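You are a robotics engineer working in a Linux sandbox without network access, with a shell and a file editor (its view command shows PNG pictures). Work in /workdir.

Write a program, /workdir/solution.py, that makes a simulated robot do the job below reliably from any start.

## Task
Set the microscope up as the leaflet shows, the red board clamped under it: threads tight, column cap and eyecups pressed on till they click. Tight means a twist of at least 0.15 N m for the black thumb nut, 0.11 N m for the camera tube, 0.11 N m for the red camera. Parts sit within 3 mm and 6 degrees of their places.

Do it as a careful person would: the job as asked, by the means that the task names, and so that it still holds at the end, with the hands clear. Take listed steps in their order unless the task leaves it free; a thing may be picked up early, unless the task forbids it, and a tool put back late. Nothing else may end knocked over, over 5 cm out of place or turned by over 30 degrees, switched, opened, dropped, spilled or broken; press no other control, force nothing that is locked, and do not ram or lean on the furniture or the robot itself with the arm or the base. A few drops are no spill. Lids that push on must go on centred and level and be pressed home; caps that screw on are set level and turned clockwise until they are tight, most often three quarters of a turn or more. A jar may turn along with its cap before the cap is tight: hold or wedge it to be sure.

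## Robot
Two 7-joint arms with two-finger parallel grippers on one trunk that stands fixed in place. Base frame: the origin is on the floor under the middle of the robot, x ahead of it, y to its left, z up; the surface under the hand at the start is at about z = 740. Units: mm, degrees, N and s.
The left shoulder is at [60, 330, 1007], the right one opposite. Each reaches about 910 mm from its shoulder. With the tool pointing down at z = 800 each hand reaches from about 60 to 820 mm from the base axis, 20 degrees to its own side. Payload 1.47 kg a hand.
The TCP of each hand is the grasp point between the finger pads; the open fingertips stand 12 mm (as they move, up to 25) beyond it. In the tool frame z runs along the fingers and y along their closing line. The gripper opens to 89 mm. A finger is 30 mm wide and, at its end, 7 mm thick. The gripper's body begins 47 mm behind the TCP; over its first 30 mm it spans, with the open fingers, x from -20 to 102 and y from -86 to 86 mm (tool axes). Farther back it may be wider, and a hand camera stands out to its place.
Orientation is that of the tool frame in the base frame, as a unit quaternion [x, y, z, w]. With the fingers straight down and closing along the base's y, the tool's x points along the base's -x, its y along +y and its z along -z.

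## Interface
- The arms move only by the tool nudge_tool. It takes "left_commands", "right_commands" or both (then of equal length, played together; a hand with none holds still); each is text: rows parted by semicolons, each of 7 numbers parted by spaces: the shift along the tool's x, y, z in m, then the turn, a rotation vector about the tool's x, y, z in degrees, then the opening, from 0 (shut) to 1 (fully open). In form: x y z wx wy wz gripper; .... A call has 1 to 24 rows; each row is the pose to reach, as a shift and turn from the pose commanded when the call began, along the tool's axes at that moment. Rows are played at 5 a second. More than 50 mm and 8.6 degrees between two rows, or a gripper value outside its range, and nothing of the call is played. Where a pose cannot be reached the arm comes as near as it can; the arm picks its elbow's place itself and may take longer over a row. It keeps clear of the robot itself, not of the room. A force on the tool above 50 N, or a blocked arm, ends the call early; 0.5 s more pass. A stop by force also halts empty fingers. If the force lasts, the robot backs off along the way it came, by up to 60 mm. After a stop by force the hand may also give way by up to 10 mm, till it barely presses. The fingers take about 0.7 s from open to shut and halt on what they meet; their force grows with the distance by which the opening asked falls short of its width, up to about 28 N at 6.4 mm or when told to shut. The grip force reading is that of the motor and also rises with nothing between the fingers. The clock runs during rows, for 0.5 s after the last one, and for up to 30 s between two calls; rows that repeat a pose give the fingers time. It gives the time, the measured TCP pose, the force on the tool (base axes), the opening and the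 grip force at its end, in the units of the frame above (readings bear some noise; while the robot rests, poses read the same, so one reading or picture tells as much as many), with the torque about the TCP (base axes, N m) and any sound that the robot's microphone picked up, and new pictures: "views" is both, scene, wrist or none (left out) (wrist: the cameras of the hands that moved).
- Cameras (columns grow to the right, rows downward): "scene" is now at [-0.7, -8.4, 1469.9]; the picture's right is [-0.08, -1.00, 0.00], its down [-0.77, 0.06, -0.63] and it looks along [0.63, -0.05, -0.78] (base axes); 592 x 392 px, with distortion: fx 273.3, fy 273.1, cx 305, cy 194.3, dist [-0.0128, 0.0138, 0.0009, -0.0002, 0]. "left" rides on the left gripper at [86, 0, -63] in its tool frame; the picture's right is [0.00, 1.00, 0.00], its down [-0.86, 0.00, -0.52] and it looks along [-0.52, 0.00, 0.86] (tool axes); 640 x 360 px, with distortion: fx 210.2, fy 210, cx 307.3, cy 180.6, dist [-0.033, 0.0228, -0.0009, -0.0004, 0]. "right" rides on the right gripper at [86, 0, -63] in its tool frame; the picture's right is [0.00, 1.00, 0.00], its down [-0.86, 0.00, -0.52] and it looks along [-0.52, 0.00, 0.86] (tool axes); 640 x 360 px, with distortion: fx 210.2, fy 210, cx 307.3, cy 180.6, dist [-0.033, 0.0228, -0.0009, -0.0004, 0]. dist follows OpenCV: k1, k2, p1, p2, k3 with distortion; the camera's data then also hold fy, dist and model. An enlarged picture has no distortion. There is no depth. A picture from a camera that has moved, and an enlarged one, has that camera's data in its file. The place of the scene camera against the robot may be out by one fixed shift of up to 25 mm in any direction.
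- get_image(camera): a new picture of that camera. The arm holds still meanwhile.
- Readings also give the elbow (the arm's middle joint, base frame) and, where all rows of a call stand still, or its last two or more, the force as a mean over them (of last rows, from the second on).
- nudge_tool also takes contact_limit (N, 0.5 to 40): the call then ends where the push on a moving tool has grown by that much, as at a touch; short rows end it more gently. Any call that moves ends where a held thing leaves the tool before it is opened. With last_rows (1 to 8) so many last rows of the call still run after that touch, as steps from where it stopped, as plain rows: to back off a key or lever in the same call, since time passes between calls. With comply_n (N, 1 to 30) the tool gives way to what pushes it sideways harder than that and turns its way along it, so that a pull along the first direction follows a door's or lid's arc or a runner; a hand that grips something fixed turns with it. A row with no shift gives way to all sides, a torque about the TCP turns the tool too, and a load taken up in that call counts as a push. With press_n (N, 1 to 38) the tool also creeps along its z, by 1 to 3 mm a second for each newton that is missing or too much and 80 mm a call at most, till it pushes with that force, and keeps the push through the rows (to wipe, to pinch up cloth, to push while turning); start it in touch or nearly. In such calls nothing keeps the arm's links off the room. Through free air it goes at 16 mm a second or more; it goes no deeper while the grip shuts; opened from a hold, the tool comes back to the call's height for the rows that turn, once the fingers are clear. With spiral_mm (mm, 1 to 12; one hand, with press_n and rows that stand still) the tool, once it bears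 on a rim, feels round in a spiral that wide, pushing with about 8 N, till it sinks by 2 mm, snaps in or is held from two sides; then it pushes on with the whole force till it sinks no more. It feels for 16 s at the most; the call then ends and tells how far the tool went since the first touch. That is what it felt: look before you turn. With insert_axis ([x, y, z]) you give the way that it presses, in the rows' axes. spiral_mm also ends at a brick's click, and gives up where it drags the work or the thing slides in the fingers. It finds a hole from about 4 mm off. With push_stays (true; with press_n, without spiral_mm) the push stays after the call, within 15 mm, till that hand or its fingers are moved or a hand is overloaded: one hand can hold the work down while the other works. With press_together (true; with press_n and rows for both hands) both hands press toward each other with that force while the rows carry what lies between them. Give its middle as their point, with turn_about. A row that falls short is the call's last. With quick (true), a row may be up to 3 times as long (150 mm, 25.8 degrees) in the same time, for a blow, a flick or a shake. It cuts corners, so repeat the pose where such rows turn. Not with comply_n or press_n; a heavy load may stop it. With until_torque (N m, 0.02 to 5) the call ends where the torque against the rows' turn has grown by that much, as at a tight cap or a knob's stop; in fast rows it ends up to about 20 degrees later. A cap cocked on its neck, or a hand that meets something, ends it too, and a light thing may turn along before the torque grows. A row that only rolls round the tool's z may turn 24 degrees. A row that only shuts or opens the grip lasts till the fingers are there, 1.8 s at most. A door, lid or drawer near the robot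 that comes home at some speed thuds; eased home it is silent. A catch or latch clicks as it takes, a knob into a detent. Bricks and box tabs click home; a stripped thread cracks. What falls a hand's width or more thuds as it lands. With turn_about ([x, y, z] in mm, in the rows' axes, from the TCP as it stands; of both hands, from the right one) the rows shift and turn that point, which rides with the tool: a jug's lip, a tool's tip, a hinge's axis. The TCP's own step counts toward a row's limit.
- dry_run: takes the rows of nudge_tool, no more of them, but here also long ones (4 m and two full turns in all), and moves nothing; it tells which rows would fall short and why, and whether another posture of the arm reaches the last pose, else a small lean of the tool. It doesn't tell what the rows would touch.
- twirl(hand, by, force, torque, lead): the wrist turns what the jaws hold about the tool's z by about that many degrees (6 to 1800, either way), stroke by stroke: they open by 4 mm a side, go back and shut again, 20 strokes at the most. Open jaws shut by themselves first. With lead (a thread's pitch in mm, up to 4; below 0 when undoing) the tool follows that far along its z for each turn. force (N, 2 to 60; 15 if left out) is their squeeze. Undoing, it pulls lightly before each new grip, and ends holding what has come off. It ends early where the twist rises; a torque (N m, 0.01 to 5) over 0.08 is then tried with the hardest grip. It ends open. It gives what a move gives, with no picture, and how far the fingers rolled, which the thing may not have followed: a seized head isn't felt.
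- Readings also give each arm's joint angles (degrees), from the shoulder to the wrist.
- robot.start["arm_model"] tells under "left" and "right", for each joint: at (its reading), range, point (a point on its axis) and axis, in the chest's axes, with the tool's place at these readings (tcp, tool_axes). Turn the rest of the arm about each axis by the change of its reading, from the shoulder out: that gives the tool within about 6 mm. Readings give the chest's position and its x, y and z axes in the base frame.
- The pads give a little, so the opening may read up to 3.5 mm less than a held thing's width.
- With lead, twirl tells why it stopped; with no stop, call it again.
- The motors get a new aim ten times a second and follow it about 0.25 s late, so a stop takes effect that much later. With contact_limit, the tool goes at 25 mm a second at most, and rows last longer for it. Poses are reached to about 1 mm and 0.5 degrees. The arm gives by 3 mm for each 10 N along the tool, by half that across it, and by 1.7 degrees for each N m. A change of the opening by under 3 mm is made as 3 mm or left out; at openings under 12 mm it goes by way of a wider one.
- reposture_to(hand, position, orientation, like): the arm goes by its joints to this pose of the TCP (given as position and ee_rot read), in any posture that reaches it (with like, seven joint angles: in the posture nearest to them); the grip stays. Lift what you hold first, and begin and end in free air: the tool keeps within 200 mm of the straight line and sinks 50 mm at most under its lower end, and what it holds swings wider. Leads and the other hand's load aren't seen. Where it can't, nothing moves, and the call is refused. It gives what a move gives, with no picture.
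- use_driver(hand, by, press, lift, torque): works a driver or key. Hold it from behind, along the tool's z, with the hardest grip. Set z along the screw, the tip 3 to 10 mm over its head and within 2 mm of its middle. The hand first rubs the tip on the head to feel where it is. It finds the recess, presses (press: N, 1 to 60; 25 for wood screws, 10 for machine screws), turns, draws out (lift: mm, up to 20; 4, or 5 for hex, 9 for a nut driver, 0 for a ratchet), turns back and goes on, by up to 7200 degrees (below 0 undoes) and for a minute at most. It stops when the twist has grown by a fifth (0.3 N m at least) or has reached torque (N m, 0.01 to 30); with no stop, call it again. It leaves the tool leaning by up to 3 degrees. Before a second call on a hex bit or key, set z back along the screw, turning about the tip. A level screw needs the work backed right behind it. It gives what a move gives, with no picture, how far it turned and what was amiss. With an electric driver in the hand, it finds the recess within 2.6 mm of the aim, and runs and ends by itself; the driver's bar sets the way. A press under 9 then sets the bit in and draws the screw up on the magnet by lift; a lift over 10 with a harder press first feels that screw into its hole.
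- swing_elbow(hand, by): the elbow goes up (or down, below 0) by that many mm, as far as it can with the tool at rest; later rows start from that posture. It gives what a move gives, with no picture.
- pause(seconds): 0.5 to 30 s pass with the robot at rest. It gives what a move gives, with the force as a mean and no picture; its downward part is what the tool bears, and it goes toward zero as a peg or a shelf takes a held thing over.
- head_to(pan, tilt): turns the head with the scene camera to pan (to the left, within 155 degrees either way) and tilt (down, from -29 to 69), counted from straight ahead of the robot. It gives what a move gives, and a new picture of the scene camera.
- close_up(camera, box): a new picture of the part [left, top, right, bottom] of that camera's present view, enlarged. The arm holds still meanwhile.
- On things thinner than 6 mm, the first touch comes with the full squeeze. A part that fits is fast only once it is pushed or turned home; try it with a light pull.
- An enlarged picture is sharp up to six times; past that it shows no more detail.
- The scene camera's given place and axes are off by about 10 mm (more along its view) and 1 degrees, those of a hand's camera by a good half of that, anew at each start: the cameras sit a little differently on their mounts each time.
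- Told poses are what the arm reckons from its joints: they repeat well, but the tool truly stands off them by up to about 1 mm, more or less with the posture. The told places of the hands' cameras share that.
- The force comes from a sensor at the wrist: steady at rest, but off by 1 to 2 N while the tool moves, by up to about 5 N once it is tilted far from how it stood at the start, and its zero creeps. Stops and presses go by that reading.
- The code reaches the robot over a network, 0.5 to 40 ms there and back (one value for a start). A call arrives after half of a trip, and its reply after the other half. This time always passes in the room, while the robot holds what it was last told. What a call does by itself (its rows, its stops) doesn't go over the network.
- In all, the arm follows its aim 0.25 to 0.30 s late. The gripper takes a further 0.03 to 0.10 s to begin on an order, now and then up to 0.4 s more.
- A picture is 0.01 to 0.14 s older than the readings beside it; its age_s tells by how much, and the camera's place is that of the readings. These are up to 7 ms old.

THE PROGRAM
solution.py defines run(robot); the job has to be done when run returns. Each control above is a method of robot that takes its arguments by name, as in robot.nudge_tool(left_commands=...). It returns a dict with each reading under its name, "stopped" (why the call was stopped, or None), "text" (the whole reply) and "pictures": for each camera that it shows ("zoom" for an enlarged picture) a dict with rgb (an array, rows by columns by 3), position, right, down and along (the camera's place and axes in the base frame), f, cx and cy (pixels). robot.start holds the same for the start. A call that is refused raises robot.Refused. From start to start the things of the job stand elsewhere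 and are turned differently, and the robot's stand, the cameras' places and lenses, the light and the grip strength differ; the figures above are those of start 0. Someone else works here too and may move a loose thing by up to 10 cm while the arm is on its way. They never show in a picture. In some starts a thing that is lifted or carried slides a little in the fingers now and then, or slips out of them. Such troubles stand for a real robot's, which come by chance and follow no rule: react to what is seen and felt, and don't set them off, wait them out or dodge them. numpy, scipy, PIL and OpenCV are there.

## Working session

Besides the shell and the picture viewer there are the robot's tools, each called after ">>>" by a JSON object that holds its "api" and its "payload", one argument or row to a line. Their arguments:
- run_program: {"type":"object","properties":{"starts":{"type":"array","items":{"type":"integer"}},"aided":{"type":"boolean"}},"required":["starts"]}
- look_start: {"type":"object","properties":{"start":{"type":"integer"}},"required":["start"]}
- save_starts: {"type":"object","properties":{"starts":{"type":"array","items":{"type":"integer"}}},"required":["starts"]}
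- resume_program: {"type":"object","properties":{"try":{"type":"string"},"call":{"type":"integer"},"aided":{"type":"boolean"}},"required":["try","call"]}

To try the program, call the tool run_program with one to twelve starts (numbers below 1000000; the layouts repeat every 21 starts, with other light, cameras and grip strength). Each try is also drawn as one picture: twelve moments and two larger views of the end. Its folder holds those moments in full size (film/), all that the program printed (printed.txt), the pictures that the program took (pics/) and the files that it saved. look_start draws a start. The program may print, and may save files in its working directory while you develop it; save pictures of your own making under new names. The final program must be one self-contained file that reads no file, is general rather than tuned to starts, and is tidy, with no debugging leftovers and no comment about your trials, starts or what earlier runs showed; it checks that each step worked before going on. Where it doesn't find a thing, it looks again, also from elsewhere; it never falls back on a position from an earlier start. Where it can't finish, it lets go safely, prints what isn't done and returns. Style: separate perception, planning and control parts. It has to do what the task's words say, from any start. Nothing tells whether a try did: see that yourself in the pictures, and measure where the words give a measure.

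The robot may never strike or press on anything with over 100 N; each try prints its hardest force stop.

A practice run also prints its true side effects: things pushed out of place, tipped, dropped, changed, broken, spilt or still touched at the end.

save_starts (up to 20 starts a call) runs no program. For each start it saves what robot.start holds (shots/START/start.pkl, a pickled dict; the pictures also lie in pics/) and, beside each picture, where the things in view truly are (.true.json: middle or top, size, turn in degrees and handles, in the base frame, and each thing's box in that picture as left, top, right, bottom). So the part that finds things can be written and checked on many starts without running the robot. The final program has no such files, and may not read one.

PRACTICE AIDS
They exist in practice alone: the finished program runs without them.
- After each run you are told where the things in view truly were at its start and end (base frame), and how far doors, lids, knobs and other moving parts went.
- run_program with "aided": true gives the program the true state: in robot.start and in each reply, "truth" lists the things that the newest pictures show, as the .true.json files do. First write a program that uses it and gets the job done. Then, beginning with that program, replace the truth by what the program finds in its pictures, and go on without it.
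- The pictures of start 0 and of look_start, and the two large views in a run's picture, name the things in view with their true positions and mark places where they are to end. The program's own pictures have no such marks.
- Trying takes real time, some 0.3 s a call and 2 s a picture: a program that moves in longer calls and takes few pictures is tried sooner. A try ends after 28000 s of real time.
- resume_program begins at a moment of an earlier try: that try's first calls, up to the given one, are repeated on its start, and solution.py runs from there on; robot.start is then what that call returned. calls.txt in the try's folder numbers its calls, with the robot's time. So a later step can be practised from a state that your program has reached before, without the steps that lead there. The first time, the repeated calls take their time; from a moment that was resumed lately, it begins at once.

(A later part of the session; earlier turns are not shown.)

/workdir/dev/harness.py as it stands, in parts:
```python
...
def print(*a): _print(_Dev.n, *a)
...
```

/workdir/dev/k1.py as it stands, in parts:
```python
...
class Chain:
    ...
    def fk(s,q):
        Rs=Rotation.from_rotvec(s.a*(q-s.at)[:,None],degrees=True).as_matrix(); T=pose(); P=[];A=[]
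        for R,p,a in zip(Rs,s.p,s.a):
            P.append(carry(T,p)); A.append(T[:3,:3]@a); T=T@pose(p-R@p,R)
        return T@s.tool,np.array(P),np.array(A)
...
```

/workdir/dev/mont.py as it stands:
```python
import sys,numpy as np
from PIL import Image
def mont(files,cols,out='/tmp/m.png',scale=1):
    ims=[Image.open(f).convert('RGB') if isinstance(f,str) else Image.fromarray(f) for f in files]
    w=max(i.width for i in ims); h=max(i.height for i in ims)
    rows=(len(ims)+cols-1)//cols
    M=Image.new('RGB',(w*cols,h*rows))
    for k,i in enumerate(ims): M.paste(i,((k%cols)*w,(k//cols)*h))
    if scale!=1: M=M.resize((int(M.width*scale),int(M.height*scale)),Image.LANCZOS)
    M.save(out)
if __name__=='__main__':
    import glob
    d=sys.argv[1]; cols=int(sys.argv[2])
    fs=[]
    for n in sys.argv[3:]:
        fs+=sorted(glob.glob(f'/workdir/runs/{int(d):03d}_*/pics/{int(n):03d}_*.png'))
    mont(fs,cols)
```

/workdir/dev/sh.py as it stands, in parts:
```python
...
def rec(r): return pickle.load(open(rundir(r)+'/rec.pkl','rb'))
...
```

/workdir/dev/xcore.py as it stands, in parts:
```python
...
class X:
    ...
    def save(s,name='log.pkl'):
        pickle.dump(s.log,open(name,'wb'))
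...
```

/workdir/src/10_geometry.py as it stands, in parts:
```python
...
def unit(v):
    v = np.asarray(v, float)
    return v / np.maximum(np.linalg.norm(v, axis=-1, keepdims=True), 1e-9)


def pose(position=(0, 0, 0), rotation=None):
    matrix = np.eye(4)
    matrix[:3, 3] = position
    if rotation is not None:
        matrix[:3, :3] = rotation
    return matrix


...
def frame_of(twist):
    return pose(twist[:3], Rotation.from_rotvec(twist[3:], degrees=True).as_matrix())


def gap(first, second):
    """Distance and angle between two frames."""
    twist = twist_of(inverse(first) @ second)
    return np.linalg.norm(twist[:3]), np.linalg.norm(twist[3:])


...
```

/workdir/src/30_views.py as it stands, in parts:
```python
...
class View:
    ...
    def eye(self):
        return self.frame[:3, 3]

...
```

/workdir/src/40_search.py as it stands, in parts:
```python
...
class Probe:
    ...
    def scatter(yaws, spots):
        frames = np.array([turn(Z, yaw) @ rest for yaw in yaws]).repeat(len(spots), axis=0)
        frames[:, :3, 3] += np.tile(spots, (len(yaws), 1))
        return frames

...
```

```bash
cd /workdir; ls runs | tail -12; ls runs/018_start5; ls runs/018_start5/film; cat runs/018_start5/printed.txt | tail -30; cat dev/lg.sh dev/lc.sh dev/sh.py dev/shm.py dev/ed.py dev/rp.py dev/mock.py dev/p1.py dev/p2.py
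```

```text
017_start0
017_start1
017_start8
017_start9
018_start0
018_start1
018_start2
018_start3
018_start4
018_start5
018_start8
018_start9
calls.txt
film
film.png
log.txt
pics
printed.txt
rec.pkl
solution.py
00_0s.png
01_39s.png
02_134s.png
03_203s.png
04_289s.png
05_399s.png
06_604s.png
07_858s.png
08_1064s.png
09_1246s.png
10_1536s.png
11_1787s.png
668 head: it does not sit in its place
823 tube: the fingers met something
861 tube: the fingers met something
901 tube: the fingers met something
939 tube: the fingers met something
977 tube: the fingers met something
1017 tube: the fingers met something
1021 Stopped: the fingers met something.
1021 Not done: tube; camera; left lamp; right lamp; right nut: may not be tight
1021 calls 1021 placed 15 real 2116s
#!/bin/bash
# lg.sh RUN [from-pattern] [to-pattern]
f=$(ls -d /workdir/runs/$1* | head -1)/log.txt
sed -n "/${2:-== }/,/${3:-ZZZZ}/p" $f | grep -v '^ *File\|^    \|^Traceback' | cut -c1-${W:-300}
#!/bin/bash
# condensed log: drops free moves
W=${W:-230} ./lg.sh "$1" "$2" "$3" | grep -v "repos\|mounts\|survey [0-9]" | awk '/^  #/ && !/[{|]/ && !/ [lr]1 / {next} {print}' | sed "s/stops so far: [0-9]*, the hardest at [0-9]* N//; s/{'contact_limit': \([0-9]*\)}/c\1/; s/stopped in row \([0-9]*\) ([a-z]* hand):/row\1/; s/ nudge//; s/ shot / s/" | cut -c1-${W:-230}
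"""sh.py RUN shot... [raw] [gN] : overlays of logged fits"""
from lib import *
from PIL import Image
def rundir(r): return sorted(glob.glob('/workdir/runs/%s*'%r))[0]
def rec(r): return pickle.load(open(rundir(r)+'/rec.pkl','rb'))
def zooms(r): return sorted(glob.glob(rundir(r)+'/pics/*_zoom.png'),key=lambda f:int(f.split('/')[-1].split('_')[0]))
def view_of_shot(r,R,s):
    Zs=zooms(r); n=sum(x[0]=='close_up' for x in R['replies'])
    p=dict(s['meta'][0]); p['rgb']=np.array(Image.open(Zs[len(Zs)-n+s['index']]).convert('RGB'))
    c=Camera(p,pose()); c.offset=np.zeros(3); c.mount[:]=s['mount']; return View(p,c,s['meta'][1])
if __name__=='__main__':
    r=sys.argv[1]; R=rec(r); ims=[]; g=1.3
    if 'rp' in sys.argv: R['shots']=pickle.load(open('/tmp/shots.pkl','rb'))
    for a in sys.argv[2:]:
        if a[0]=='g': g=float(a[1:])
    for a in sys.argv[2:]:
        if not a[0].isdigit(): continue
        s=R['shots'][int(a.rstrip('r'))]; v=view_of_shot(r,R,s); T=[Thing(KINDS[n],f) for n,f in s['things']]; O=[Thing(KINDS[n],f) for n,f in s['others']]
        im=overlay(v,[] if a[-1]=='r' else T,others=O,gain=g); cv2.putText(im,'%s %s #%d'%(a,s['tag'],s['n']),(4,14),0,.5,(255,255,0),1); ims.append(im)
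    mont(ims,min(len(ims),3 if len(ims)!=4 else 2))
"""shm.py RUN:shot[r] ... [gN] [cN]: overlays from several runs"""
from sh import *
g=1.5; ims=[]; C=3
for a in sys.argv[1:]:
    if a[0]=='g': g=float(a[1:]); continue
    if a[0]=='c': C=int(a[1:]); continue
    r,k=a.split(':'); R=rec(r)
    for k in k.split(','):
        s=R['shots'][int(k.rstrip('r'))]; v=view_of_shot(r,R,s); T=[Thing(KINDS[n],f) for n,f in s['things']]; O=[Thing(KINDS[n],f) for n,f in s['others']]
        im=overlay(v,[] if k[-1]=='r' else T,others=O,gain=g); im=cv2.resize(im,(560,315),interpolation=cv2.INTER_AREA); cv2.putText(im,'%s %s %s'%(r,k,s['tag']),(4,14),0,.5,(255,255,0),1); ims.append(im)
mont(ims,min(len(ims),C))
def sub(f,*pairs):
    p='/workdir/'+(f if '/' in f else 'src/'+f); s=open(p).read()
    for a,b in zip(pairs[::2],pairs[1::2]):
        assert s.count(a)==1,(f,s.count(a),a)
        s=s.replace(a,b)
    open(p,'w').write(s)
def between(f,a,b,new):
    "replace from a up to (not including) b"
    p='/workdir/'+(f if '/' in f else 'src/'+f); s=open(p).read()
    assert s.count(a)==1,(f,s.count(a),a)
    i=s.index(a); j=s.index(b,i+len(a)) if b else len(s)
    open(p,'w').write(s[:i]+new+s[j:])
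"""rp.py RUN [STEP [UNTIL]]: replays a recorded try offline through the present code (log to stdout)"""
import sys,glob,pickle,numpy as np
from PIL import Image
d=sorted(glob.glob('/workdir/runs/%s*'%sys.argv[1]))[0]; R=pickle.load(open(d+'/rec.pkl','rb'))
Zs=sorted(glob.glob(d+'/pics/*_zoom.png'),key=lambda f:int(f.split('/')[-1].split('_')[0])); Zs=Zs[len(Zs)-sum(x[0]=='close_up' for x in R['replies']):]
n0=R['resumed']['n'] if R['resumed'] else 0
st=R['states'][sys.argv[2]] if len(sys.argv)>2 and sys.argv[2]!='-' else R['resumed']
class Refused(Exception): pass
class Fake:
    Refused=Refused
    def __init__(s):
        s.i=st['n']-n0 if st else 0; s.k=sum(x[0]=='close_up' for x in R['replies'][:s.i])
        s.start=dict(R['start'])
        for x in R['replies'][:s.i]:
            if isinstance(x[2],dict) and 'left_position' in x[2]: s.start=dict(x[2])
    def __getattr__(s,name):
        def call(**k):
            if s.i>=len(R['replies']): raise SystemExit
            n,_,q=R['replies'][s.i]
            if n!=name: print('DIVERGED at',s.i+n0+1,name,'vs',n); raise SystemExit
            s.i+=1
            if isinstance(q,str): raise Refused(q)
            q=dict(q)
            if n=='close_up': q['pictures']={'zoom':dict(q['pictures']['zoom'],rgb=np.array(Image.open(Zs[s.k]).convert('RGB')))}; s.k+=1
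            return q
        return call
ns={'UNTIL':sys.argv[3] if len(sys.argv)>3 else None,'STATE':st,'__name__':'__main__'}
for f in sorted(glob.glob('/workdir/src/*.py'))+['/workdir/dev/harness.py']: exec(compile(open(f).read(),f,'exec'),ns)
D=ns['_Dev']; D.f=sys.stdout; D.quiet=True; F=Fake(); D.npic=F.k
ns['run'](F)
pickle.dump(D.shots,open('/tmp/shots.pkl','wb'))
"""mock.py START [seed]: control flow against a kinematic mock with stubbed perception; with a seed, random troubles"""
import sys,glob,pickle,numpy as np,os
os.chdir('/tmp')
ns={'UNTIL':None,'STATE':None,'__name__':'__main__'}
for f in sorted(glob.glob('/workdir/src/*.py')): exec(compile(open(f).read(),f,'exec'),ns)
globals().update({k:v for k,v in ns.items() if k[0]!='_'})
s=int(sys.argv[1]); rng=np.random.default_rng(int(sys.argv[2])) if len(sys.argv)>2 else None
def odd(p): return rng is not None and rng.random()<p
W=[]
def ff(sc,v,f):
    for x in v: x.camera.table_colour=np.ones(3)
    T=[Thing(KINDS[n],f) for n,f in pickle.load(open('/workdir/dev/det/%d.pkl'%s,'rb'))]; sc.outline=pickle.load(open('/workdir/dev/det/o%d.pkl'%s,'rb'))
    sc.things=list(T); sc.placed={'base':[t for t in T if t.kind.name=='base'][0]}
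    for t in T:
        if t.kind.loose:
            if t.kind.name!='arm' and t.kind.unrest(t.frame)<8: t.frame=t.kind.righted(t.kind.levelled(t.frame))
            sc.settle(t,t.centre+Z); W.append((t,t.frame))
def fl(sc,k,v):
    for t,f in W:
        if t not in sc.things: t.frame=f; sc.things.append(t)
    return True
def rf(sc,t,v): sc.sighted.add(t); return not odd(.03)
Scene.find_fixtures=ff; Scene.find_loose=fl; Scene.refit=rf; Scene.refit_held=lambda *a:not odd(.1); Scene.refit_stand=lambda *a:not odd(.03); Scene.refit_placed=lambda *a:0.1 if odd(.15) else .8
class Refused(Exception): pass
class Fake:
    Refused=Refused
    def __init__(s):
        s.p={'left':shift(344,186,1105)@DOWN,'right':shift(437,-152,1016)@DOWN}; s.w={'left':88.8,'right':88.8}; s.t=0; s.turned=0; s.start=s.reply(); s.start['pictures']={n:dict(f=210,cx=320,cy=180,position=(s.p[n]@HAND_CAMERA)[:3,3]) for n in s.p}
    def reply(s,text='',stopped=None):
        r=dict(text=text,stopped=stopped,time=s.t)
        for n,p in s.p.items(): r.update({n+'_position':p[:3,3],n+'_ee_rot':Rotation.from_matrix(p[:3,:3]).as_quat(),n+'_wrist_force':[0,0,0],n+'_ft_torque':[0,0,max(0,s.turned-500)*.003*(s.w[n]<50)],n+'_grip_width':s.w[n],n+'_grip_force':0})
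        return r
    def nudge_tool(s,**k):
        n='left' if 'left_commands' in k else 'right'; R=np.array([r.split() for r in k[n+'_commands'].split(';')],float); assert len(R)<=24
        F=[pose()]+[frame_of(r[:6]*(1000,1000,1000,1,1,1)) for r in R]
        for a,b in zip(F,F[1:]): d,g=gap(a,b); assert d<=50 and g<=8.6,(d,g)
        job=ns['_Dev'].job; s.t+=.5+.2*len(R); stop=None; text='heard: snap' if k.get('press_n',0)>20 else ''
        if 'contact_limit' in k and job.hands[n].load and job.leg.put.station.step and R[-1,2]>0.004 and k['contact_limit']==5: F=F[:-4]; stop='touch'
        if 'contact_limit' in k and odd(.03): F=F[:1]; stop='touch'
        s.p[n]=s.p[n]@F[-1]; s.w[n]=R[-1,6]*WIDEST or job.leg.grasp.width
        if 'until_torque' in k: s.turned+=85
        elif s.turned and not R[-1,6]: s.turned+=3
        if R[-1,6]>.9: s.turned=0
        if job.hands[n].load and odd(.01): text=stop='the held thing left the tool'
        return s.reply(text,stop)
    def reposture_to(s,**k): return s.reply()
    def close_up(s,camera,box):
        c=s.p[camera]@HAND_CAMERA; return dict(text='',pictures={'zoom':dict(rgb=np.zeros((360,640,3),np.uint8),f=600,cx=320,cy=180,position=c[:3,3],right=c[:3,0],down=c[:3,1],along=c[:3,2])})
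exec(compile(open('/workdir/dev/harness.py').read(),'harness','exec'),ns)
ns['_Dev'].f=open('/tmp/mock%s.log'%''.join(sys.argv[2:]),'w'); ns['_Dev'].quiet=True; F=Fake(); ns['run'](F); print('robot time',F.t)
from lib import *
LIMBS=[Limb('left',(60,330,1007)),Limb('right',(60,-330,1007))]
def desc(l):
    def v(x):
        s=l.limb.state(x.tool); return '(%d,%d l%d r%d o%d)'%(x.frame[0,3],x.frame[1,3],np.hypot(*s[3:5]),l.limb.roll(x.tool)[1],x.opening)
    return '%s %s g%d/%.1f %s>%s'%(l.thing.kind.name,l.limb.name[0],angle_between(l.grasp.tool[:3,2],-Z),l.grasp.cost,v(l.pick),v(l.put))
def scene(s):
    sc=Scene(); sc.things=[Thing(KINDS[n],f) for n,f in pickle.load(open('det/%d.pkl'%s,'rb'))]; sc.outline=pickle.load(open('det/o%d.pkl'%s,'rb'))
    sc.placed={'base':[t for t in sc.things if t.kind.name=='base'][0]}
    for t in sc.things:
        if t.kind.loose and t.kind.name!='arm' and (t.kind.unrest(t.frame)<8 or t.kind.name=='clamp'): t.frame=t.kind.righted(t.kind.levelled(t.frame))
        if t.kind.loose: sc.settle(t,t.centre+Z)
    return sc
def sim(s,full):
    sc=scene(s); P=Planner(LIMBS,sc); o=[]; t00=time.time(); costs=[]
    old=P.route
    def route(*a,**k):
        r=old(*a,**k); costs.append(round(float(r[0]),1)); return r
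    P.route=route
    for st in STEPS:
        if st.name=='arm':
            U=P.open_steps()[1:]
            for _ in range(2):
                U=[u for u in U if P.is_urgent(u)]; V=[]
                for later in U[::-1]:
                    t0=time.time(); costs.clear(); l=P.early_leg(later)
                    if l: l.thing.frame=l.put.frame
                    else: V.append(later)
                    o.append('EARLY %s %s %s %.0fs'%(later.name,l and desc(l),costs,time.time()-t0))
                U=V
        t0=time.time(); txt=[]; costs.clear()
        for _ in range(5):
            l=P.next_leg(st)
            if not l: txt.append('NO ROUTE' if P.things_for(st) else 'MISSING'); break
            txt.append(desc(l)); l.thing.frame=l.put.frame
            if l.put.station.step: break
        th=l.thing if l else (P.things_for(st)+[Thing(KINDS[st.kind],pose())])[0]
        if th not in sc.things: sc.things.append(th)
        th.frame=sc.placed[st.parent].frame@st.seat; sc.placed[st.name]=th
        if st.press and l:
            f=P.pressing_frame(l.limb,th,st.press,l.put.tool); txt[-1]+=' press '+('NONE' if f is None else '%d'%angle_between(f[:3,2],-th.frame[:3,2]))
        if full or not l or len(txt)>1 or costs[0]>9 or 'NONE' in txt[-1]: o.append('%s: %s %s %.0fs'%(st.name,' | '.join(txt),costs,time.time()-t0))
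    n=[len(list(P.survey_frames(l,k))) for k in range(3) for l in LIMBS]
    print(s,sc.placed['base'].frame[:2,3].round(),n,'%.0fs'%(time.time()-t00),'\n   '+'\n   '.join(o),flush=True)
if __name__=='__main__':
    for s in map(int,sys.argv[1:]): sim(s,len(sys.argv)==2)
from p1 import *
from collections import Counter
def why(sc,th,station,B,n=150):
    holds=[(l,g) for l in LIMBS for g in grasps_of(th.kind)]
    R=RouteSearch(th,[station],holds,B); H=R.hopes[0]; c=Counter(); B=B+list(station.crowd)
    idx=np.argwhere(np.isfinite(H)); N=len(idx); idx=idx[np.random.default_rng(0).permutation(N)[:n]]; best=(np.inf,)
    for h,v in idx:
        l,g=holds[h]; cost,vis=R.visit(station,l,g,station.frames[v]); tag=l.name[0]+':'
        if np.isfinite(cost): c[tag+'ok%d'%angle_between(g.tool[:3,2],-Z)]+=1; continue
        if not suits(th.kind,g,round(g.width+7,1)): c[tag+'self']+=1; continue
        e,la=station.sweeps(station.frames[v],station.frames[v]@g.tool,13); balls=l.balls(np.r_[e,la],hand_balls(round(g.width+7,1)))
        if headroom(balls).min()<1: c[tag+'table']+=1; continue
        b=min(B,key=lambda b:clearance(balls,[b],12).min()); part='/arm' if clearance(balls[:,:-6],[b],12).min()>.7 else ''; c[tag+getattr(b,'kind',KINDS['base']).name+part]+=1
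        best=min(best,(-round(clearance(balls,[b],12).min(),1),tag,getattr(b,'kind',KINDS['base']).name,part,g.width,int(angle_between(vis.tool[:3,2] if vis else (station.frames[v]@g.tool)[:3,2],-Z))))
    print('   ',N,dict(c.most_common(9)),'nearest miss',best)
if __name__=='__main__':
    for a in sys.argv[1:]:
        s,k=a.split(':'); sc=scene(int(s))
        for th in sc.loose(KINDS[k]):
            print(s,k,th.centre.round(),'z',th.frame[:3,2],'yaw %d'%heading(th.frame[:3,0]),'base',sc.placed['base'].frame[1,3].round(), [(o.kind.name,o.centre.round().tolist()) for o in sc.others(th) if o.distance([th.centre])[0]<70])
            why(sc,th,lying_station(th),sc.others(th))
```

View /workdir/start0/pics/000_scene.png

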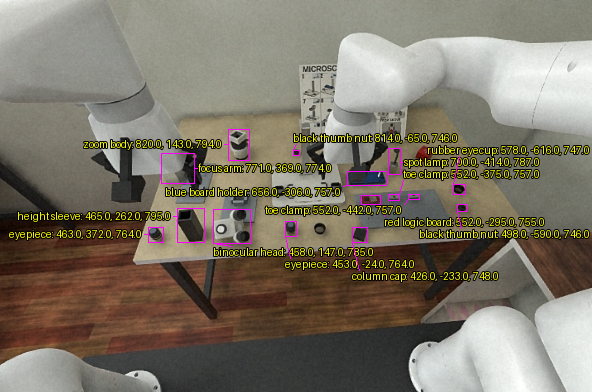

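```bash
cd /workdir/dev; grep -h " screw " ../runs/018_start*/log.txt | cut -c1-330; echo; grep -h "plan.*tube" ../runs/018_start{0,3,5}/log.txt | cut -c1-200; cat j1.py; python3 -c "
import json,glob
f=glob.glob('/workdir/shots/0/pics/*scene*.true.json')+glob.glob('/workdir/shots/0/*scene*.true.json')
print(f); d=json.load(open(f[0])); print(str(d)[:900])"
```

```text
 screw calls 162-164 strokes 0 angle 36 went (-0.0 0.0 0.0) twists 16 23 F 
 screw calls 225-333 strokes 24 angle 27 went (-0.3 -1.9 -6.0) twists -5 8 8 11 10 9 13 12 14 16 16 18 23 F (2 -2 0) (3 -0 0) (-0 -0 0) (0 0 0) (-3 1 1)
 screw calls 984-1057 strokes 10 angle 48 went (-0.1 1.6 -4.5) twists 1 4 4 6 2 4 4 2 4 0 3 -5 -2 2 2 2 2 4 8 6 7 6 6 6 6 7 7 0 3 6 6 3 2 F (-0 -1 -0) (-1 -1 -2) (-2 0 -0) (-0 0 -0) (-2 1 -0)
 screw calls 1077-1099 strokes 0 angle 80 went (0.0 -0.0 0.0) twists -6 2 3 1 2 -0 5 12 2 3 3 1 2 -6 1 4 3 8 1 -2 2 2 F 
 screw calls 133-251 strokes 24 angle 57 went (-0.6 1.3 -6.0) twists -3 9 11 10 10 20 11 15 21 16 17 19 17 17 21 16 16 19 14 12 15 17 20 F (1 -0 0) (1 0 0) (-0 0 0) (0 0 0) (0 1 2)
 screw calls 269-378 strokes 24 angle 39 went (-0.4 -1.4 -6.0) twists -3 6 5 7 12 10 10 12 10 13 14 13 16 22 F (-0 0 -2) (3 -0 2) (-1 0 1) (-0 -0 0) (0 0 0)
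 screw calls 160-277 strokes 24 angle 39 went (-0.5 1.5 -6.0) twists 2 2 2 2 2 -4 7 11 8 9 9 11 11 12 12 13 17 18 18 20 20 24 F (2 -2 -1) (3 -2 1) (-1 1 0) (-0 0 -0) (-3 2 0)
 screw calls 296-410 strokes 24 angle 15 went (-0.7 0.3 -6.0) twists 1 3 2 2 3 2 1 2 2 2 -4 8 6 8 14 12 11 19 22 F (-2 -3 1) (-1 -0 0) (1 -1 0) (-0 -0 1) (-2 0 0)
 screw calls 132-249 strokes 24 angle 39 went (1.7 2.1 -6.0) twists 3 2 4 3 3 -6 3 6 6 6 9 11 16 14 14 20 8 17 21 16 18 24 F (0 4 -0) (-1 3 -0) (0 1 0) (1 1 0) (-1 -4 -1)
 screw calls 268-397 strokes 24 angle 90 went (0.7 -0.3 -6.0) twists -3 7 8 8 8 8 11 11 14 15 16 15 16 17 10 11 13 15 15 17 16 20 22 18 20 18 21 18 16 19 14 13 16 25 F (2 0 -0) (-1 1 0) (0 -1 -0) (-0 1 0) (-0 -2 0)
 screw calls 151-259 strokes 24 angle 41 went (-1.1 -0.0 -6.0) twists -3 10 9 10 12 13 17 18 19 20 20 22 F (0 0 -0) (0 1 0) (-0 1 -0) (-0 1 -0) (-0 -1 1)
 screw calls 279-389 strokes 24 angle 36 went (-0.3 -1.3 -6.0) twists -4 12 8 10 14 13 17 15 18 14 19 18 19 17 24 F (0 -3 0) (1 0 0) (-0 -0 -0) (-0 -0 0) (-3 0 0)
 screw calls 163-455 strokes 24 angle 49 went (-0.6 2.6 -6.0) twists 2 4 2 3 0 3 3 2 2 1 1 -1 1 2 1 5 3 3 4 2 2 3 3 3 -0 0 -0 -0 -1 -1 -3 3 2 -1 2 2 2 3 5 -1 4 2 2 0 1 3 -4 9 11 13 11 14 12 14 15 16 16 17 18 22 F (0 2 -2) (0 0 -1) (-0 1 -0) (-1 3 -1) (-0 3 -1)
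 screw calls 476-517 strokes 3 angle 9 went (0.5 -0.1 -0.7) twists 4 6 6 9 8 9 9 6 7 7 1 3 1 2 3 6 11 8 8 8 8 5 6 2 2 3 3 4 1 1 3 F (1 -0 -0) (0 0 -1) (1 -0 -0) (0 0 -1) (0 0 1)
 screw calls 163-274 strokes 25 angle 21 went (-0.9 0.1 -6.2) twists -5 8 6 8 8 8 10 10 13 14 12 23 F (-2 -1 1) (-1 1 -0) (-0 -1 0) (0 0 0) (0 3 1)
 screw calls 296-414 strokes 24 angle 48 went (1.0 0.6 -6.0) twists 2 1 1 2 1 -5 9 9 10 10 14 11 11 14 13 9 12 16 15 16 17 20 23 F (-2 -0 5) (-0 1 0) (0 0 0) (0 0 0) (-2 -0 -2)

 plan 3.0s tube right w29 g104/4.3 (775,-353,754 l21 r199 o43)>(682,-290,754 l21 r-17 o43)
 plan 2.9s tube right w29 g104/4.3 (775,-353,754 l21 r199 o43)>(682,-290,754 l21 r-17 o43)
 plan 4.1s tube right w29 g27/2.4 (682,-290,754 l61 r137 o43)>(612,-90,1012 l28 r-11 o36)
 plan 3.0s tube right w29 g104/4.3 (742,-362,754 l15 r178 o43)>(682,-309,754 l21 r22 o43)
 plan 3.4s tube right w29 g104/4.3 (742,-362,754 l15 r178 o43)>(682,-309,754 l21 r22 o43)
 plan 6.7s tube right w29 g27/2.4 (684,-307,754 l62 r230 o43)>(614,-90,1011 l28 r-7 o36)
 plan 7.6s tube right w29 g27/2.4 (683,-306,754 l61 r230 o43)>(614,-90,1010 l28 r-8 o36)
 plan 10.0s tube right w29 g27/2.4 (683,-304,754 l61 r228 o43)>(614,-89,1010 l28 r-8 o36)
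 plan 6.3s tube right w29 g27/2.4 (683,-303,754 l61 r228 o43)>(614,-89,1010 l28 r-8 o36)
 plan 7.9s tube right w29 g27/2.4 (682,-302,754 l61 r227 o43)>(614,-90,1011 l28 r-8 o36)
 plan 22.3s tube right w29 g27/2.4 (680,-300,754 l61 r226 o43)>(614,-89,1011 l28 r-8 o36)
 plan 4.7s tube right w41 g89/5.6 (784,40,754 l52 r129 o55)>(474,-457,754 l7 r190 o55)
 plan 4.4s tube right w41 g89/5.6 (784,40,754 l52 r129 o55)>(474,-457,754 l7 r190 o55)
 plan 4.6s tube right w29 g22/2.2 (474,-457,754 l67 r68 o43)>(615,60,1011 l22 r-29 o36)
 plan 6.5s tube right w29 g22/2.2 (472,-457,754 l67 r68 o43)>(614,59,1010 l22 r-29 o36)
 plan 5.3s tube right w29 g22/2.2 (472,-457,754 l67 r68 o43)>(614,60,1010 l22 r-29 o36)
 plan 5.9s tube right w29 g22/2.2 (472,-457,754 l67 r68 o43)>(614,59,1010 l22 r-29 o36)
 plan 5.4s tube right w29 g22/2.2 (472,-458,754 l67 r69 o43)>(614,59,1011 l22 r-29 o36)
 plan 5.3s tube right w29 g22/2.2 (473,-458,754 l68 r68 o43)>(615,61,1011 l22 r-29 o36)
import pickle,sys,numpy as np,glob
np.set_printoptions(precision=0,suppress=True,linewidth=200)
R=pickle.load(open(glob.glob('/workdir/runs/%s*/rec.pkl'%sys.argv[1])[0],'rb'))
off=R['resumed']['n'] if R['resumed'] else 0
h=sys.argv[2]
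for n in range(int(sys.argv[3]),int(sys.argv[4])+1):
    name,k,r=R['replies'][n-1-off]
    if isinstance(r,str): print(n,name,r); continue
    if name=='close_up' or (h+'_commands' not in k and k.get('hand')!=h): continue
    ex=[l for l in r['text'].split('\n') if 'reach' in l or 'blocked' in l or 'joints allow' in l]
    print(n,name[:5],k.get(h+'_commands','').count(';')+1,np.array(r[h+'_position']),'J',np.array(r[h+'_joint angles']),'E',np.array(r[h+'_elbow']),' '.join(ex)[:260])
if len(sys.argv)>5:
    for j in R['start']['arm_model'][h]['joints']: print(j)
['/workdir/shots/0/pics/000_scene.true.json']
{'time_s': 0.0, 'things': [{'name': 'blue board holder', 'centre': [656.0, -306.0, 757.0], 'size': [128.0, 52.0, 35.0], 'yaw': -91.0, 'tilt': 0, 'foot_top_z': [740.0, 775.0], 'box': [347, 171, 386, 185]}, {'name': 'red logic board', 'centre': [552.0, -295.0, 755.0], 'size': [62.0, 34.0, 4.0], 'yaw': -90.0, 'tilt': 0, 'foot_top_z': [753.0, 757.0], 'box': [361, 195, 380, 204]}, {'name': 'toe clamp', 'centre': [552.0, -375.0, 757.0], 'size': [34.0, 16.0, 8.0], 'yaw': -90.0, 'tilt': 0, 'foot_top_z': [753.0, 761.0], 'box': [388, 194, 399, 200]}, {'name': 'toe clamp', 'centre': [552.0, -442.0, 757.0], 'size': [34.0, 16.0, 8.0], 'yaw': -90.0, 'tilt': 0, 'foot_top_z': [753.0, 761.0], 'box': [408, 194, 419, 199]}, {'name': 'height sleeve', 'centre': [465.0, 262.0, 795.0], 'size': [38.0, 38.0, 110.0], 'yaw': 3.0, 'tilt': 0, 'foot_top_z': [740.0, 850.0], 'box': [177, 208, 204, 242]}, {'name': 'focu
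```

```bash
cd /workdir/dev; python3 j1.py 018_start5 right 817 830 | cut -c1-200; python3 j1.py 018_start3 right 1167 1200 | cut -c1-200;  python3 j1.py 018_start3 left 1167 1200 | cut -c1-200; python3 -c "
from sh import *
np.set_printoptions(precision=2,suppress=True)
m=rec('018_start5')['start']['arm_model']
for h in m:
  print(h,{k:(np.array(v).tolist() if k!='note' else v) for k,v in m[h].items()} if isinstance(m[h],dict) else m[h])
"
```

```text
817 repos 1 [ 300. -480. 1060.] J [-133.   67.  139.  131.  -39.  105. -104.] E [ -89. -538. 1159.] 
818 nudge 21 [ 393. -602.  821.] J [-130.   97.   81.  111.  -31.   77.  -91.] E [ -86. -586.  962.] right joints allow a turn about the tool's z of: [320.0, -90.0]
820 nudge 3 [ 427. -542.  800.] J [-128.   97.   77.  120.  -36.   66.  -87.] E [ -76. -591.  962.] right joints allow a turn about the tool's z of: [320.0, -90.0]
822 nudge 2 [ 430. -535.  792.] J [-128.   98.   76.  121.  -36.   64.  -88.] E [ -78. -588.  953.] right joints allow a turn about the tool's z of: [320.0, -90.0] stopped in row 2 (right hand): the a
823 nudge 17 [ 437. -527.  789.] J [-128.   98.   75.  122.  -37.   62.  -88.] E [ -76. -589.  953.] right joints allow a turn about the tool's z of: [320.0, -90.0] stopped in row 7 (right hand): the 
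824 nudge 1 [ 437. -527.  789.] J [-128.   98.   75.  122.  -37.   62.  -88.] E [ -76. -589.  953.] right joints allow a turn about the tool's z of: [320.0, -90.0]
825 nudge 5 [ 427. -544.  800.] J [-128.   98.   77.  119.  -34.   67.  -90.] E [ -76. -590.  957.] right joints allow a turn about the tool's z of: [320.0, -90.0]
826 nudge 20 [ 300. -479. 1059.] J [-134.   67.  139.  132.  -39.  105. -104.] E [ -90. -538. 1158.] right joints allow a turn about the tool's z of: [300.0, -110.0]
827 repos 1 [ 300. -480. 1059.] J [-134.   67.  139.  131.  -39.  105. -104.] E [ -90. -538. 1158.] 
1167 repos 1 [ 300. -480. 1060.] J [-134.   67.  139.  131.  -39.  105. -104.] E [ -90. -538. 1158.] 
1168 nudge 24 [ 493. -285.  888.] J [-133.   12.  149.  152.  -92.   37.   90.] E [  70. -359. 1303.] right joints allow a turn about the tool's z of: [80.0, -260.0]
1169 nudge 7 [ 550. -228.  836.] J [-125.  -16.  152.  138. -103.   44.  152.] E [ 152. -241. 1276.] right joints allow a turn about the tool's z of: [20.0, -330.0]
1171 nudge 3 [ 605. -262.  801.] J [-132.  -29.  150.  128. -112.   37.  159.] E [ 200. -214. 1242.] right joints allow a turn about the tool's z of: [20.0, -360.0]
1173 nudge 1 [ 627. -274.  786.] J [-134.  -34.  150.  123. -114.   34.  161.] E [ 219. -206. 1226.] right joints allow a turn about the tool's z of: [20.0, -360.0]
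1174 nudge 11 [ 654. -290.  771.] J [-139.  -39.  151.  118. -116.   32.  163.] E [ 243. -206. 1206.] right joints allow a turn about the tool's z of: [10.0, -360.0]
1175 nudge 1 [ 654. -290.  771.] J [-139.  -39.  151.  118. -116.   32.  163.] E [ 243. -206. 1206.] right joints allow a turn about the tool's z of: [10.0, -360.0]
1176 nudge 8 [ 654. -290.  811.] J [-137.  -33.  148.  120. -114.   30.  158.] E [ 223. -217. 1229.] right joints allow a turn about the tool's z of: [20.0, -360.0]
1177 nudge 24 [ 636. -226. 1010.] J [-142.  -17.  146.   94.   14.   63.  -49.] E [ 177. -275. 1275.] right joints allow a turn about the tool's z of: [250.0, -130.0]
1178 nudge 24 [ 603. -111. 1170.] J [-126.   -2.  146.   92.    6.   60. -176.] E [ 115. -304. 1298.] right hand out of reach, approached as far as the arm can: row 24 (row 24: joint 7 at its end (1 i
1179 nudge 7 [ 603. -110. 1171.] J [-126.   -2.  146.   91.    6.   60. -176.] E [ 115. -304. 1298.] right hand out of reach, approached as far as the arm can: row 1 (row 1: joint 7 at its end (1 is a
1180 nudge 24 [ 638. -231. 1005.] J [-132.  -20.  134.   94.   20.   65.  -48.] E [ 179. -255. 1270.] right joints allow a turn about the tool's z of: [240.0, -130.0]
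1181 nudge 23 [ 656. -290.  810.] J [-108.  -65.  126.  127.   42.  -20.   37.] E [ 188.  -80. 1105.] right joints allow a turn about the tool's z of: [190.0, -350.0]
1183 nudge 3 [ 655. -290.  784.] J [-111.  -66.  129.  125.   41.  -20.   38.] E [ 199.  -82. 1096.] right joints allow a turn about the tool's z of: [190.0, -350.0]
1184 nudge 14 [ 654. -290.  772.] J [-111.  -68.  130.  124.   41.  -21.   39.] E [ 201.  -80. 1085.] right joints allow a turn about the tool's z of: [180.0, -350.0]
1185 nudge 1 [ 654. -290.  772.] J [-112.  -68.  130.  124.   41.  -21.   39.] E [ 202.  -81. 1087.] right joints allow a turn about the tool's z of: [180.0, -350.0]
1186 nudge 7 [ 579. -247.  822.] J [-88. -63. 121. 139.  48. -13.  38.] E [  97.  -56. 1117.] right joints allow a turn about the tool's z of: [180.0, -350.0]
1187 nudge 24 [ 374. -418. 1009.] J [-24. -44.   9. 151.   3.  57. -98.] E [ -88. -257. 1255.] right joints allow a turn about the tool's z of: [330.0, -140.0]
1188 nudge 8 [ 300. -480. 1059.] J [ -17.  -39.  -11.  135.   -6.   84. -145.] E [ -82. -296. 1267.] right joints allow a turn about the tool's z of: [360.0, -110.0]
1189 repos 1 [ 300. -481. 1060.] J [-134.   67.  139.  131.  -39.  105. -104.] E [ -90. -537. 1159.] 
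1190 nudge 7 [ 545.  471. 1050.] J [ -82.   53.  104.   94.  -52.   99. -147.] E [ 140.  547. 1194.] left joints allow a turn about the tool's z of: [30.0, -350.0]
1192 nudge 6 [ 546.  260. 1050.] J [ -64.   46.  102.   98.  -44.   94. -126.] E [ 195.  487. 1220.] left joints allow a turn about the tool's z of: [60.0, -330.0]
1194 nudge 6 [ 546.   50. 1049.] J [ -23.   43.   84.   79.  -43.   94. -111.] E [ 269.  361. 1217.] left joints allow a turn about the tool's z of: [70.0, -300.0]
1196 nudge 5 [ 715.  127. 1050.] J [  -4.   54.   66.   43.  -57.   95. -131.] E [ 312.  300. 1163.] left joints allow a turn about the tool's z of: [40.0, -310.0]
1198 nudge 4 [ 715.  260. 1050.] J [ -30.   50.   75.   63.  -56.   89. -136.] E [ 286.  402. 1187.] left joints allow a turn about the tool's z of: [40.0, -330.0]
1200 nudge 6 [ 715.  468. 1051.] J [ -47.   51.   75.   59.  -54.   88. -156.] E [ 258.  469. 1180.] left joints allow a turn about the tool's z of: [20.0, -350.0]
left {'at': [44.25, -8.12, -15.72, 120.47, -2.36, 67.35, -150.43], 'range': [[-175.0, 175.0], [-116.0, 118.0], [-175.0, 175.0], [-3.0, 181.0], [-175.0, 175.0], [-95.0, 178.0], [-175.0, 175.0]], 'point': [[60.0, 330.0, 0.0], [60.0, 330.0, 0.0], [30.3, 358.9, 290.1], [76.1, 334.2, 297.2], [378.5, 166.1, 236.9], [378.5, 166.1, 236.9], [444.6, 128.5, 139.9]], 'axis': [[0.0, 0.0, -1.0], [0.6978, 0.7163, 0.0], [0.1012, -0.0986, -0.99], [0.4796, 0.8767, -0.0383], [-0.8026, 0.4559, 0.3848], [0.4938, 0.8696, -0.0002], [-0.0002, 0.0004, 1.0]], 'slides': [False, False, False, False, False, False, False], 'tcp': [444.6, 128.5, -9.9], 'tool_axes': [[-1.0, 0.0003, -0.0002], [0.0003, 1.0, -0.0004], [0.0002, -0.0004, -1.0]]}
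right {'at': [76.23, -39.95, -41.45, 118.88, -25.22, 92.89, -139.3], 'range': [[-175.0, 175.0], [-116.0, 118.0], [-175.0, 175.0], [-3.0, 181.0], [-175.0, 175.0], [-95.0, 178.0], [-175.0, 175.0]], 'point': [[60.0, -330.0, 0.0], [60.0, -330.0, 0.0], [15.2, -512.7, 224.6], [56.2, -491.7, 249.9], [334.1, -295.7, 337.4], [334.1, -295.7, 337.4], [391.7, -246.1, 240.5]], 'axis': [[0.0, 0.0, 1.0], [-0.9713, 0.238, 0.0], [-0.1528, -0.6236, 0.7666], [-0.6073, 0.6713, 0.425], [0.7565, 0.652, 0.0511], [-0.6528, 0.7575, -0.0005], [0.0009, 0.0001, -1.0]], 'slides': [False, False, False, False, False, False, False], 'tcp': [391.9, -246.1, 90.7], 'tool_axes': [[-1.0, -0.001, -0.0009], [-0.001, 1.0, 0.0001], [0.0009, 0.0001, -1.0]]}
```

```bash
cd /workdir/dev; export OMP_NUM_THREADS=1 OPENBLAS_NUM_THREADS=1; cat lib.py | head -40; cat > k2.py <<'E'
from k1 import *
rows=[]
for r in sorted(glob.glob('/workdir/runs/018_*')):
    R=pickle.load(open(r+'/rec.pkl','rb')); S=R['start']; C={h:Chain(S['arm_model'][h],np.array(S['chest position'])) for h in('left','right')}
    for n,(name,k,rep) in enumerate(R['replies']):
        if isinstance(rep,str) or 'left_position' not in rep or n<10: continue
        for h,side in (('left',1),('right',-1)):
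            c=k.get(h+'_commands')
            if c and c.count(';')>3 and 'until_torque' not in k:
                q=np.array(rep[h+'_joint angles']); T,P,A=C[h].fk(q)
                sh=P[0]; w=P[4]; e=P[3]; back=unit(sh-w); level=unit(np.cross(back,Z)); up=np.cross(level,back)
                sw=np.degrees(np.arctan2((e-w)@level*side,(e-w)@up))
                u=unit((w-T[:3,3])@T[:3,:3]*(1,1,0)); j7=np.degrees(np.arctan2(u[1],u[0]))
                rows.append([int(r.split('start')[1]),n+1,side,sw,j7,*q,*w,*T[:3,2],*T[:3,3]])
A=np.array(rows); np.save('/tmp/sw.npy',A)
np.set_printoptions(precision=1,suppress=True,linewidth=200)
for side in (1,-1):
    B=A[(A[:,2]==side)&(A[:,10]>0)]; print(side,len(B),'swivel',np.percentile(B[:,3],[0,1,5,25,50,75,95,99,100]))
    print('j7 rel',np.percentile((B[:,4]+B[:,11]+180)%360-180,[0,50,100]),np.percentile((B[:,4]-B[:,11]+180)%360-180,[0,50,100]))
B=A[(A[:,10]>0)&(A[:,3]>-40)]; s=B[:,2]
F=np.c_[np.ones(len(B)),(B[:,12]-400)/100,(B[:,13]*s-330)/100,(B[:,14]-1007)/100,B[:,15],B[:,16]*s,B[:,11]*s/100]
for cols in ([0,1,2,3],[0,1,2,3,4,5],[0,1,2,3,4,5,6]):
    c=np.linalg.lstsq(F[:,cols],B[:,3],rcond=None)[0]; e=B[:,3]-F[:,cols]@c; print(c,np.percentile(e,[0,1,5,50,95,99,100]))
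E
python3 k2.py
```

```text
import glob,sys,pickle,time,json
sys.path.insert(0,'/workdir/dev')
def load_src(ns,upto='99'):
    for f in sorted(glob.glob('/workdir/src/*.py')):
        if f.split('/')[-1][:2]<=upto: exec(compile(open(f).read(),f,'exec'),ns)
load_src(globals())
from mont import mont
np.set_printoptions(precision=2,suppress=True,linewidth=170)
def log(n): return pickle.load(open(glob.glob('/workdir/runs/%03d_*/log.pkl'%n)[0],'rb'))
def overlay(view,bodies,k=1,crop=None,others=(),flip=True,gain=1.0):
    im=cv2.resize((255*(view.rgb/255.)**(1/gain)).astype(np.uint8),None,fx=k,fy=k,interpolation=cv2.INTER_CUBIC); al=[]
    for b in bodies:
        i,l,t,_,_=visible_edges(b,view,[o for o in list(bodies)+list(others) if o is not b])
        if not len(l): continue
        P=carry(b.frame,l); uv=view.project(P); al.append(uv)
        d=t@b.frame[:3,:3].T*b.shape.spacing*.2
        for a,c in zip(view.project(P-d),view.project(P+d)):
            cv2.line(im,tuple(np.round(((a+.5)*k-.5)*16).astype(int).tolist()),tuple(np.round(((c+.5)*k-.5)*16).astype(int).tolist()),(0,255,0),1,cv2.LINE_AA,4)
    if crop and al:
        uv=np.vstack(al); c=(uv.min(0)+uv.max(0))/2*k; h=max((uv.max(0)-uv.min(0)).max()*k/2*1.12,20)
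        s=crop/2/h; im=cv2.warpAffine(im,np.array([[s,0,crop/2-s*c[0]],[0,s,crop/2-s*c[1]]]),(crop,crop),flags=cv2.INTER_AREA if s<1 else cv2.INTER_LINEAR)
    return im[::-1,::-1].copy() if flip else im
1 883 swivel [-47.4 -34.3 -29.3  -7.   38.5  58.5  71.3  95.6 133.6]
j7 rel [-172.6  -71.   178.7] [-180.   179.9  180. ]
-1 1654 swivel [-46.5 -36.6 -27.3   2.3  40.9  58.8  84.9  94.9 122.6]
j7 rel [-180.   179.9  180. ] [-177.4   61.9  180. ]
[26.1  3.7  9.4  4.4] [-100.2  -99.2  -52.1    9.3   37.9   48.2   90.1]
[ 26.6   3.1   8.5   4.9 -16.  -18.4] [-99.7 -98.5 -53.2   9.1  36.1  45.7  71.8]
[ 24.6   2.9   8.4   5.4 -14.3 -17.9   4.1] [-102.2  -94.   -53.2    8.7   34.2   44.8   71. ]
```

```bash
cd /workdir/dev; python3 - <<'E'
import numpy as np
A=np.load('/tmp/sw.npy')
import matplotlib; matplotlib.use('Agg'); import matplotlib.pyplot as P
f,a=P.subplots(2,2,figsize=(13,9))
B=A[A[:,10]>0]
s=a[0,0].scatter(B[:,13]*B[:,2],B[:,12],c=B[:,3],cmap='jet',s=8,vmin=-40,vmax=100); P.colorbar(s); a[0,0].set_title('wrist y(out), x -> swivel')
s=a[0,1].scatter(B[:,5]*B[:,2],B[:,3],c=B[:,0],s=5); a[0,1].set_title('j1 vs swivel')
s=a[1,0].scatter(B[:,7]*B[:,2],B[:,3],c=B[:,2],s=5); a[1,0].set_title('j3 vs swivel')
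C=B[B[:,0]==3]; a[1,1].scatter(C[:,1],C[:,3],c=C[:,2],s=5)
P.savefig('/tmp/m.png',dpi=70)
E
```

```text
Traceback (most recent call last):
  File "<stdin>", line 3, in <module>
ModuleNotFoundError: No module named 'matplotlib'
```

```bash
cd /workdir/dev; python3 - <<'E'
import numpy as np
np.set_printoptions(precision=0,suppress=True,linewidth=200)
A=np.load('/tmp/sw.npy')
B=A[(A[:,10]>0)]
N=B[B[:,3]<0]
for s in np.unique(N[:,0]):
    for side in (1,-1):
        M=N[(N[:,0]==s)&(N[:,2]==side)]
        if len(M): 
            r=M[len(M)//2]; print(int(s),side,len(M),int(M[0,1]),int(M[-1,1]),'mid',int(r[1]),'sw',r[3].round(),'q',r[5:12],'w',r[12:15],'tcp',r[18:21])
E
```

```text
0 1 31 38 911 mid 638 sw -5.0 q [-96.  -8. 144.  95. -22.  60.  74.] w [ 336.   -7. 1298.] tcp [ 500.  -65. 1107.]
0 -1 79 53 1061 mid 312 sw -17.0 q [-131.  -34.  148.  103.   20.   48. -144.] w [ 514. -136. 1059.] tcp [ 599. -132.  815.]
1 1 45 121 688 mid 204 sw -28.0 q [-120.  -48.  140.   84.   34.   60.  -78.] w [ 525.   22. 1063.] tcp [602.   2. 817.]
1 -1 42 81 782 mid 563 sw -16.0 q [-128.  -27.  148.   74.   11.   75.   21.] w [ 508.  -68. 1276.] tcp [ 612.  -40. 1041.]
2 1 58 38 988 mid 834 sw -3.0 q [ -76.   -3.  116.  106.  -20.   52. -130.] w [ 361.   52. 1273.] tcp [ 524.   -6. 1081.]
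2 -1 44 53 958 mid 513 sw -3.0 q [-117.   -4.  135.  109.    1.   62.  -95.] w [ 450. -189. 1243.] tcp [ 552. -164. 1007.]
3 1 26 507 1292 mid 916 sw -10.0 q [-93. -12. 135.  98. -14.  53.  49.] w [ 364.    4. 1268.] tcp [ 527.  -57. 1077.]
3 -1 102 76 1443 mid 976 sw -32.0 q [-166.  -28.  108.   86.   27.   85.  100.] w [ 436. -615. 1296.] tcp [ 476. -680. 1050.]
4 1 39 400 793 mid 717 sw -26.0 q [ -90.  -26.  123.   78.   12.   67. -130.] w [ 375.  -44. 1309.] tcp [ 523. -103. 1106.]
4 -1 36 37 865 mid 113 sw -19.0 q [-136.  -40.  150.   81.   22.   74. -170.] w [ 571. -110. 1124.] tcp [607. -97. 868.]
5 1 13 38 983 mid 714 sw -14.0 q [-128.  -24.  148.   84.    9.   68.   21.] w [ 503.   85. 1247.] tcp [ 610.   59. 1014.]
5 -1 37 53 998 mid 145 sw -23.0 q [-117.  -39.  142.   89.   23.   52.   20.] w [ 490.  -10. 1100.] tcp [597.  17. 866.]
8 1 2 69 159 mid 159 sw -32.0 q [-165.  -29.  107.   86.   28.   85.  100.] w [ 435.  616. 1297.] tcp [ 476.  679. 1051.]
8 -1 2 84 174 mid 174 sw -32.0 q [-166.  -28.  108.   86.   27.   85.  100.] w [ 436. -616. 1297.] tcp [ 475. -680. 1050.]
9 1 39 38 731 mid 575 sw -32.0 q [-166.  -28.  108.   86.   27.   86.  100.] w [ 436.  616. 1297.] tcp [ 476.  679. 1050.]
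9 -1 52 53 590 mid 166 sw -22.0 q [-127.  -53.  152.   68.   34.   61.  -69.] w [ 531.   36. 1063.] tcp [602. 102. 824.]
```

```bash
cd /workdir/dev; export OMP_NUM_THREADS=1 OPENBLAS_NUM_THREADS=1; cat > k3.py <<'E'
from k1 import *
def seqs():
  for r in ('018_start0','018_start3','018_start5','018_start2'):
    R=rec(r); S=R['start']; 
    for h in ('left','right'):
        C=Chain(S['arm_model'][h],np.array(S['chest position'])); last=None; cur=None
        for n,(name,k,rep) in enumerate(R['replies']):
            if isinstance(rep,str) or 'left_position' not in rep: continue
            if name=='reposture_to' and k['hand']==h:
                if cur and cur[3]: yield cur
                cur=[r,C,np.array(rep[h+'_joint angles']),[]]
            c=k.get(h+'_commands')
            if c and cur and len(cur[3])<14:
                f0=pose(last[h+'_position'],Rotation.from_quat(last[h+'_ee_rot']).as_matrix()); f1=pose(rep[h+'_position'],Rotation.from_quat(rep[h+'_ee_rot']).as_matrix())
                F=[f0@frame_of(np.array(x.split()[:6],float)*(1000,1000,1000,1,1,1)) for x in c.split(';')] if not rep['stopped'] and len(k)==1 else []
                if gap(f0,f1)[0]>3 or gap(f0,f1)[1]>3: cur[3].append((n+1,F[:-1]+[f1],np.array(rep[h+'_joint angles']),np.array(rep[h+'_elbow'])))
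            last=rep
def follow(s,q,F,L=300,its=2,soft=None,W0=np.ones(7)):
    for f in F:
        for it in range(its):
            T,P,A=s.fk(q); e=np.r_[(f-T)[:3,3]/L,Rotation.from_matrix(f[:3,:3]@T[:3,:3].T).as_rotvec()]
            J=np.c_[np.cross(A,T[:3,3]-P)/L,A].T
            Ji=(W0[:,None]*J.T)@np.linalg.inv((J*W0)@J.T+1e-4*np.eye(6)); d=np.degrees(Ji@e)
            if soft:
                m,g=soft; push=np.maximum(s.rng[:,0]+m-q,0)-np.maximum(q-s.rng[:,1]+m,0); d+=g*(push-Ji@J@push)
            q=np.clip(q+d,*s.rng.T)
    return q
SQ=list(seqs()); print(len(SQ))
for opt in [dict(),dict(soft=(25,.3)),dict(soft=(30,.1)),dict(soft=(30,.5)),dict(soft=(35,.2)),dict(soft=(45,.1))]:
    E=[]
    for r,C,q,calls in SQ:
        for n,F,q1,e1 in calls:
            q=follow(C,q,F,**opt); E.append((*np.abs(q-q1)[[0,2,5,6]],np.linalg.norm(C.fk(q)[1][3]-e1)))
    print(opt,np.percentile(E,[50,90,99],axis=0).round().tolist())
E
time python3 k3.py
```

```text
191
{} [[1.0, 1.0, 1.0, 1.0, 5.0], [23.0, 22.0, 8.0, 9.0, 79.0], [111.0, 74.0, 19.0, 54.0, 212.0]]
{'soft': (25, 0.3)} [[1.0, 1.0, 1.0, 1.0, 5.0], [6.0, 6.0, 4.0, 4.0, 26.0], [47.0, 71.0, 9.0, 33.0, 171.0]]
{'soft': (30, 0.1)} [[1.0, 1.0, 1.0, 1.0, 5.0], [6.0, 6.0, 3.0, 3.0, 20.0], [46.0, 68.0, 12.0, 33.0, 169.0]]
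{'soft': (30, 0.5)} [[1.0, 2.0, 1.0, 1.0, 7.0], [14.0, 12.0, 9.0, 8.0, 78.0], [107.0, 125.0, 19.0, 39.0, 260.0]]
{'soft': (35, 0.2)} [[1.0, 2.0, 1.0, 1.0, 8.0], [9.0, 9.0, 6.0, 8.0, 48.0], [21.0, 22.0, 13.0, 19.0, 115.0]]
{'soft': (45, 0.1)} [[3.0, 4.0, 2.0, 2.0, 14.0], [19.0, 15.0, 13.0, 19.0, 125.0], [91.0, 76.0, 26.0, 50.0, 251.0]]
real	0m27.278s
user	0m27.198s
sys	0m0.068s
```

```bash
cd /workdir/dev; export OMP_NUM_THREADS=1 OPENBLAS_NUM_THREADS=1; sed -i 's/^for opt in .*/for opt in [dict(soft=(30,.2)),dict(soft=(32,.15)),dict(soft=(35,.1)),dict(soft=(35,.06)),dict(soft=(40,.05)),dict(soft=(32,.3),its=1),dict(soft=(35,.2),its=1)]:/' k3.py; sed -i 's/\[50,90,99\]/[50,90,97,99]/' k3.py; python3 k3.py
```

```text
191
{'soft': (30, 0.2)} [[1.0, 1.0, 1.0, 1.0, 5.0], [6.0, 6.0, 4.0, 5.0, 30.0], [13.0, 12.0, 8.0, 10.0, 63.0], [50.0, 73.0, 10.0, 33.0, 171.0]]
{'soft': (32, 0.15)} [[1.0, 2.0, 1.0, 1.0, 6.0], [6.0, 6.0, 4.0, 4.0, 29.0], [13.0, 12.0, 7.0, 11.0, 61.0], [51.0, 74.0, 9.0, 33.0, 171.0]]
{'soft': (35, 0.1)} [[1.0, 2.0, 1.0, 1.0, 6.0], [6.0, 6.0, 4.0, 4.0, 29.0], [12.0, 11.0, 7.0, 11.0, 55.0], [51.0, 74.0, 9.0, 33.0, 171.0]]
{'soft': (35, 0.06)} [[1.0, 1.0, 1.0, 1.0, 5.0], [6.0, 6.0, 3.0, 3.0, 26.0], [14.0, 15.0, 6.0, 11.0, 68.0], [50.0, 73.0, 13.0, 33.0, 171.0]]
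{'soft': (40, 0.05)} [[1.0, 2.0, 1.0, 1.0, 6.0], [7.0, 7.0, 3.0, 4.0, 25.0], [13.0, 13.0, 7.0, 12.0, 68.0], [50.0, 73.0, 13.0, 32.0, 168.0]]
{'soft': (32, 0.3), 'its': 1} [[1.0, 2.0, 1.0, 1.0, 7.0], [6.0, 7.0, 4.0, 5.0, 31.0], [13.0, 12.0, 8.0, 11.0, 57.0], [32.0, 26.0, 20.0, 24.0, 131.0]]
{'soft': (35, 0.2), 'its': 1} [[1.0, 2.0, 1.0, 1.0, 7.0], [7.0, 7.0, 4.0, 5.0, 31.0], [13.0, 11.0, 8.0, 12.0, 54.0], [35.0, 26.0, 21.0, 24.0, 146.0]]
```

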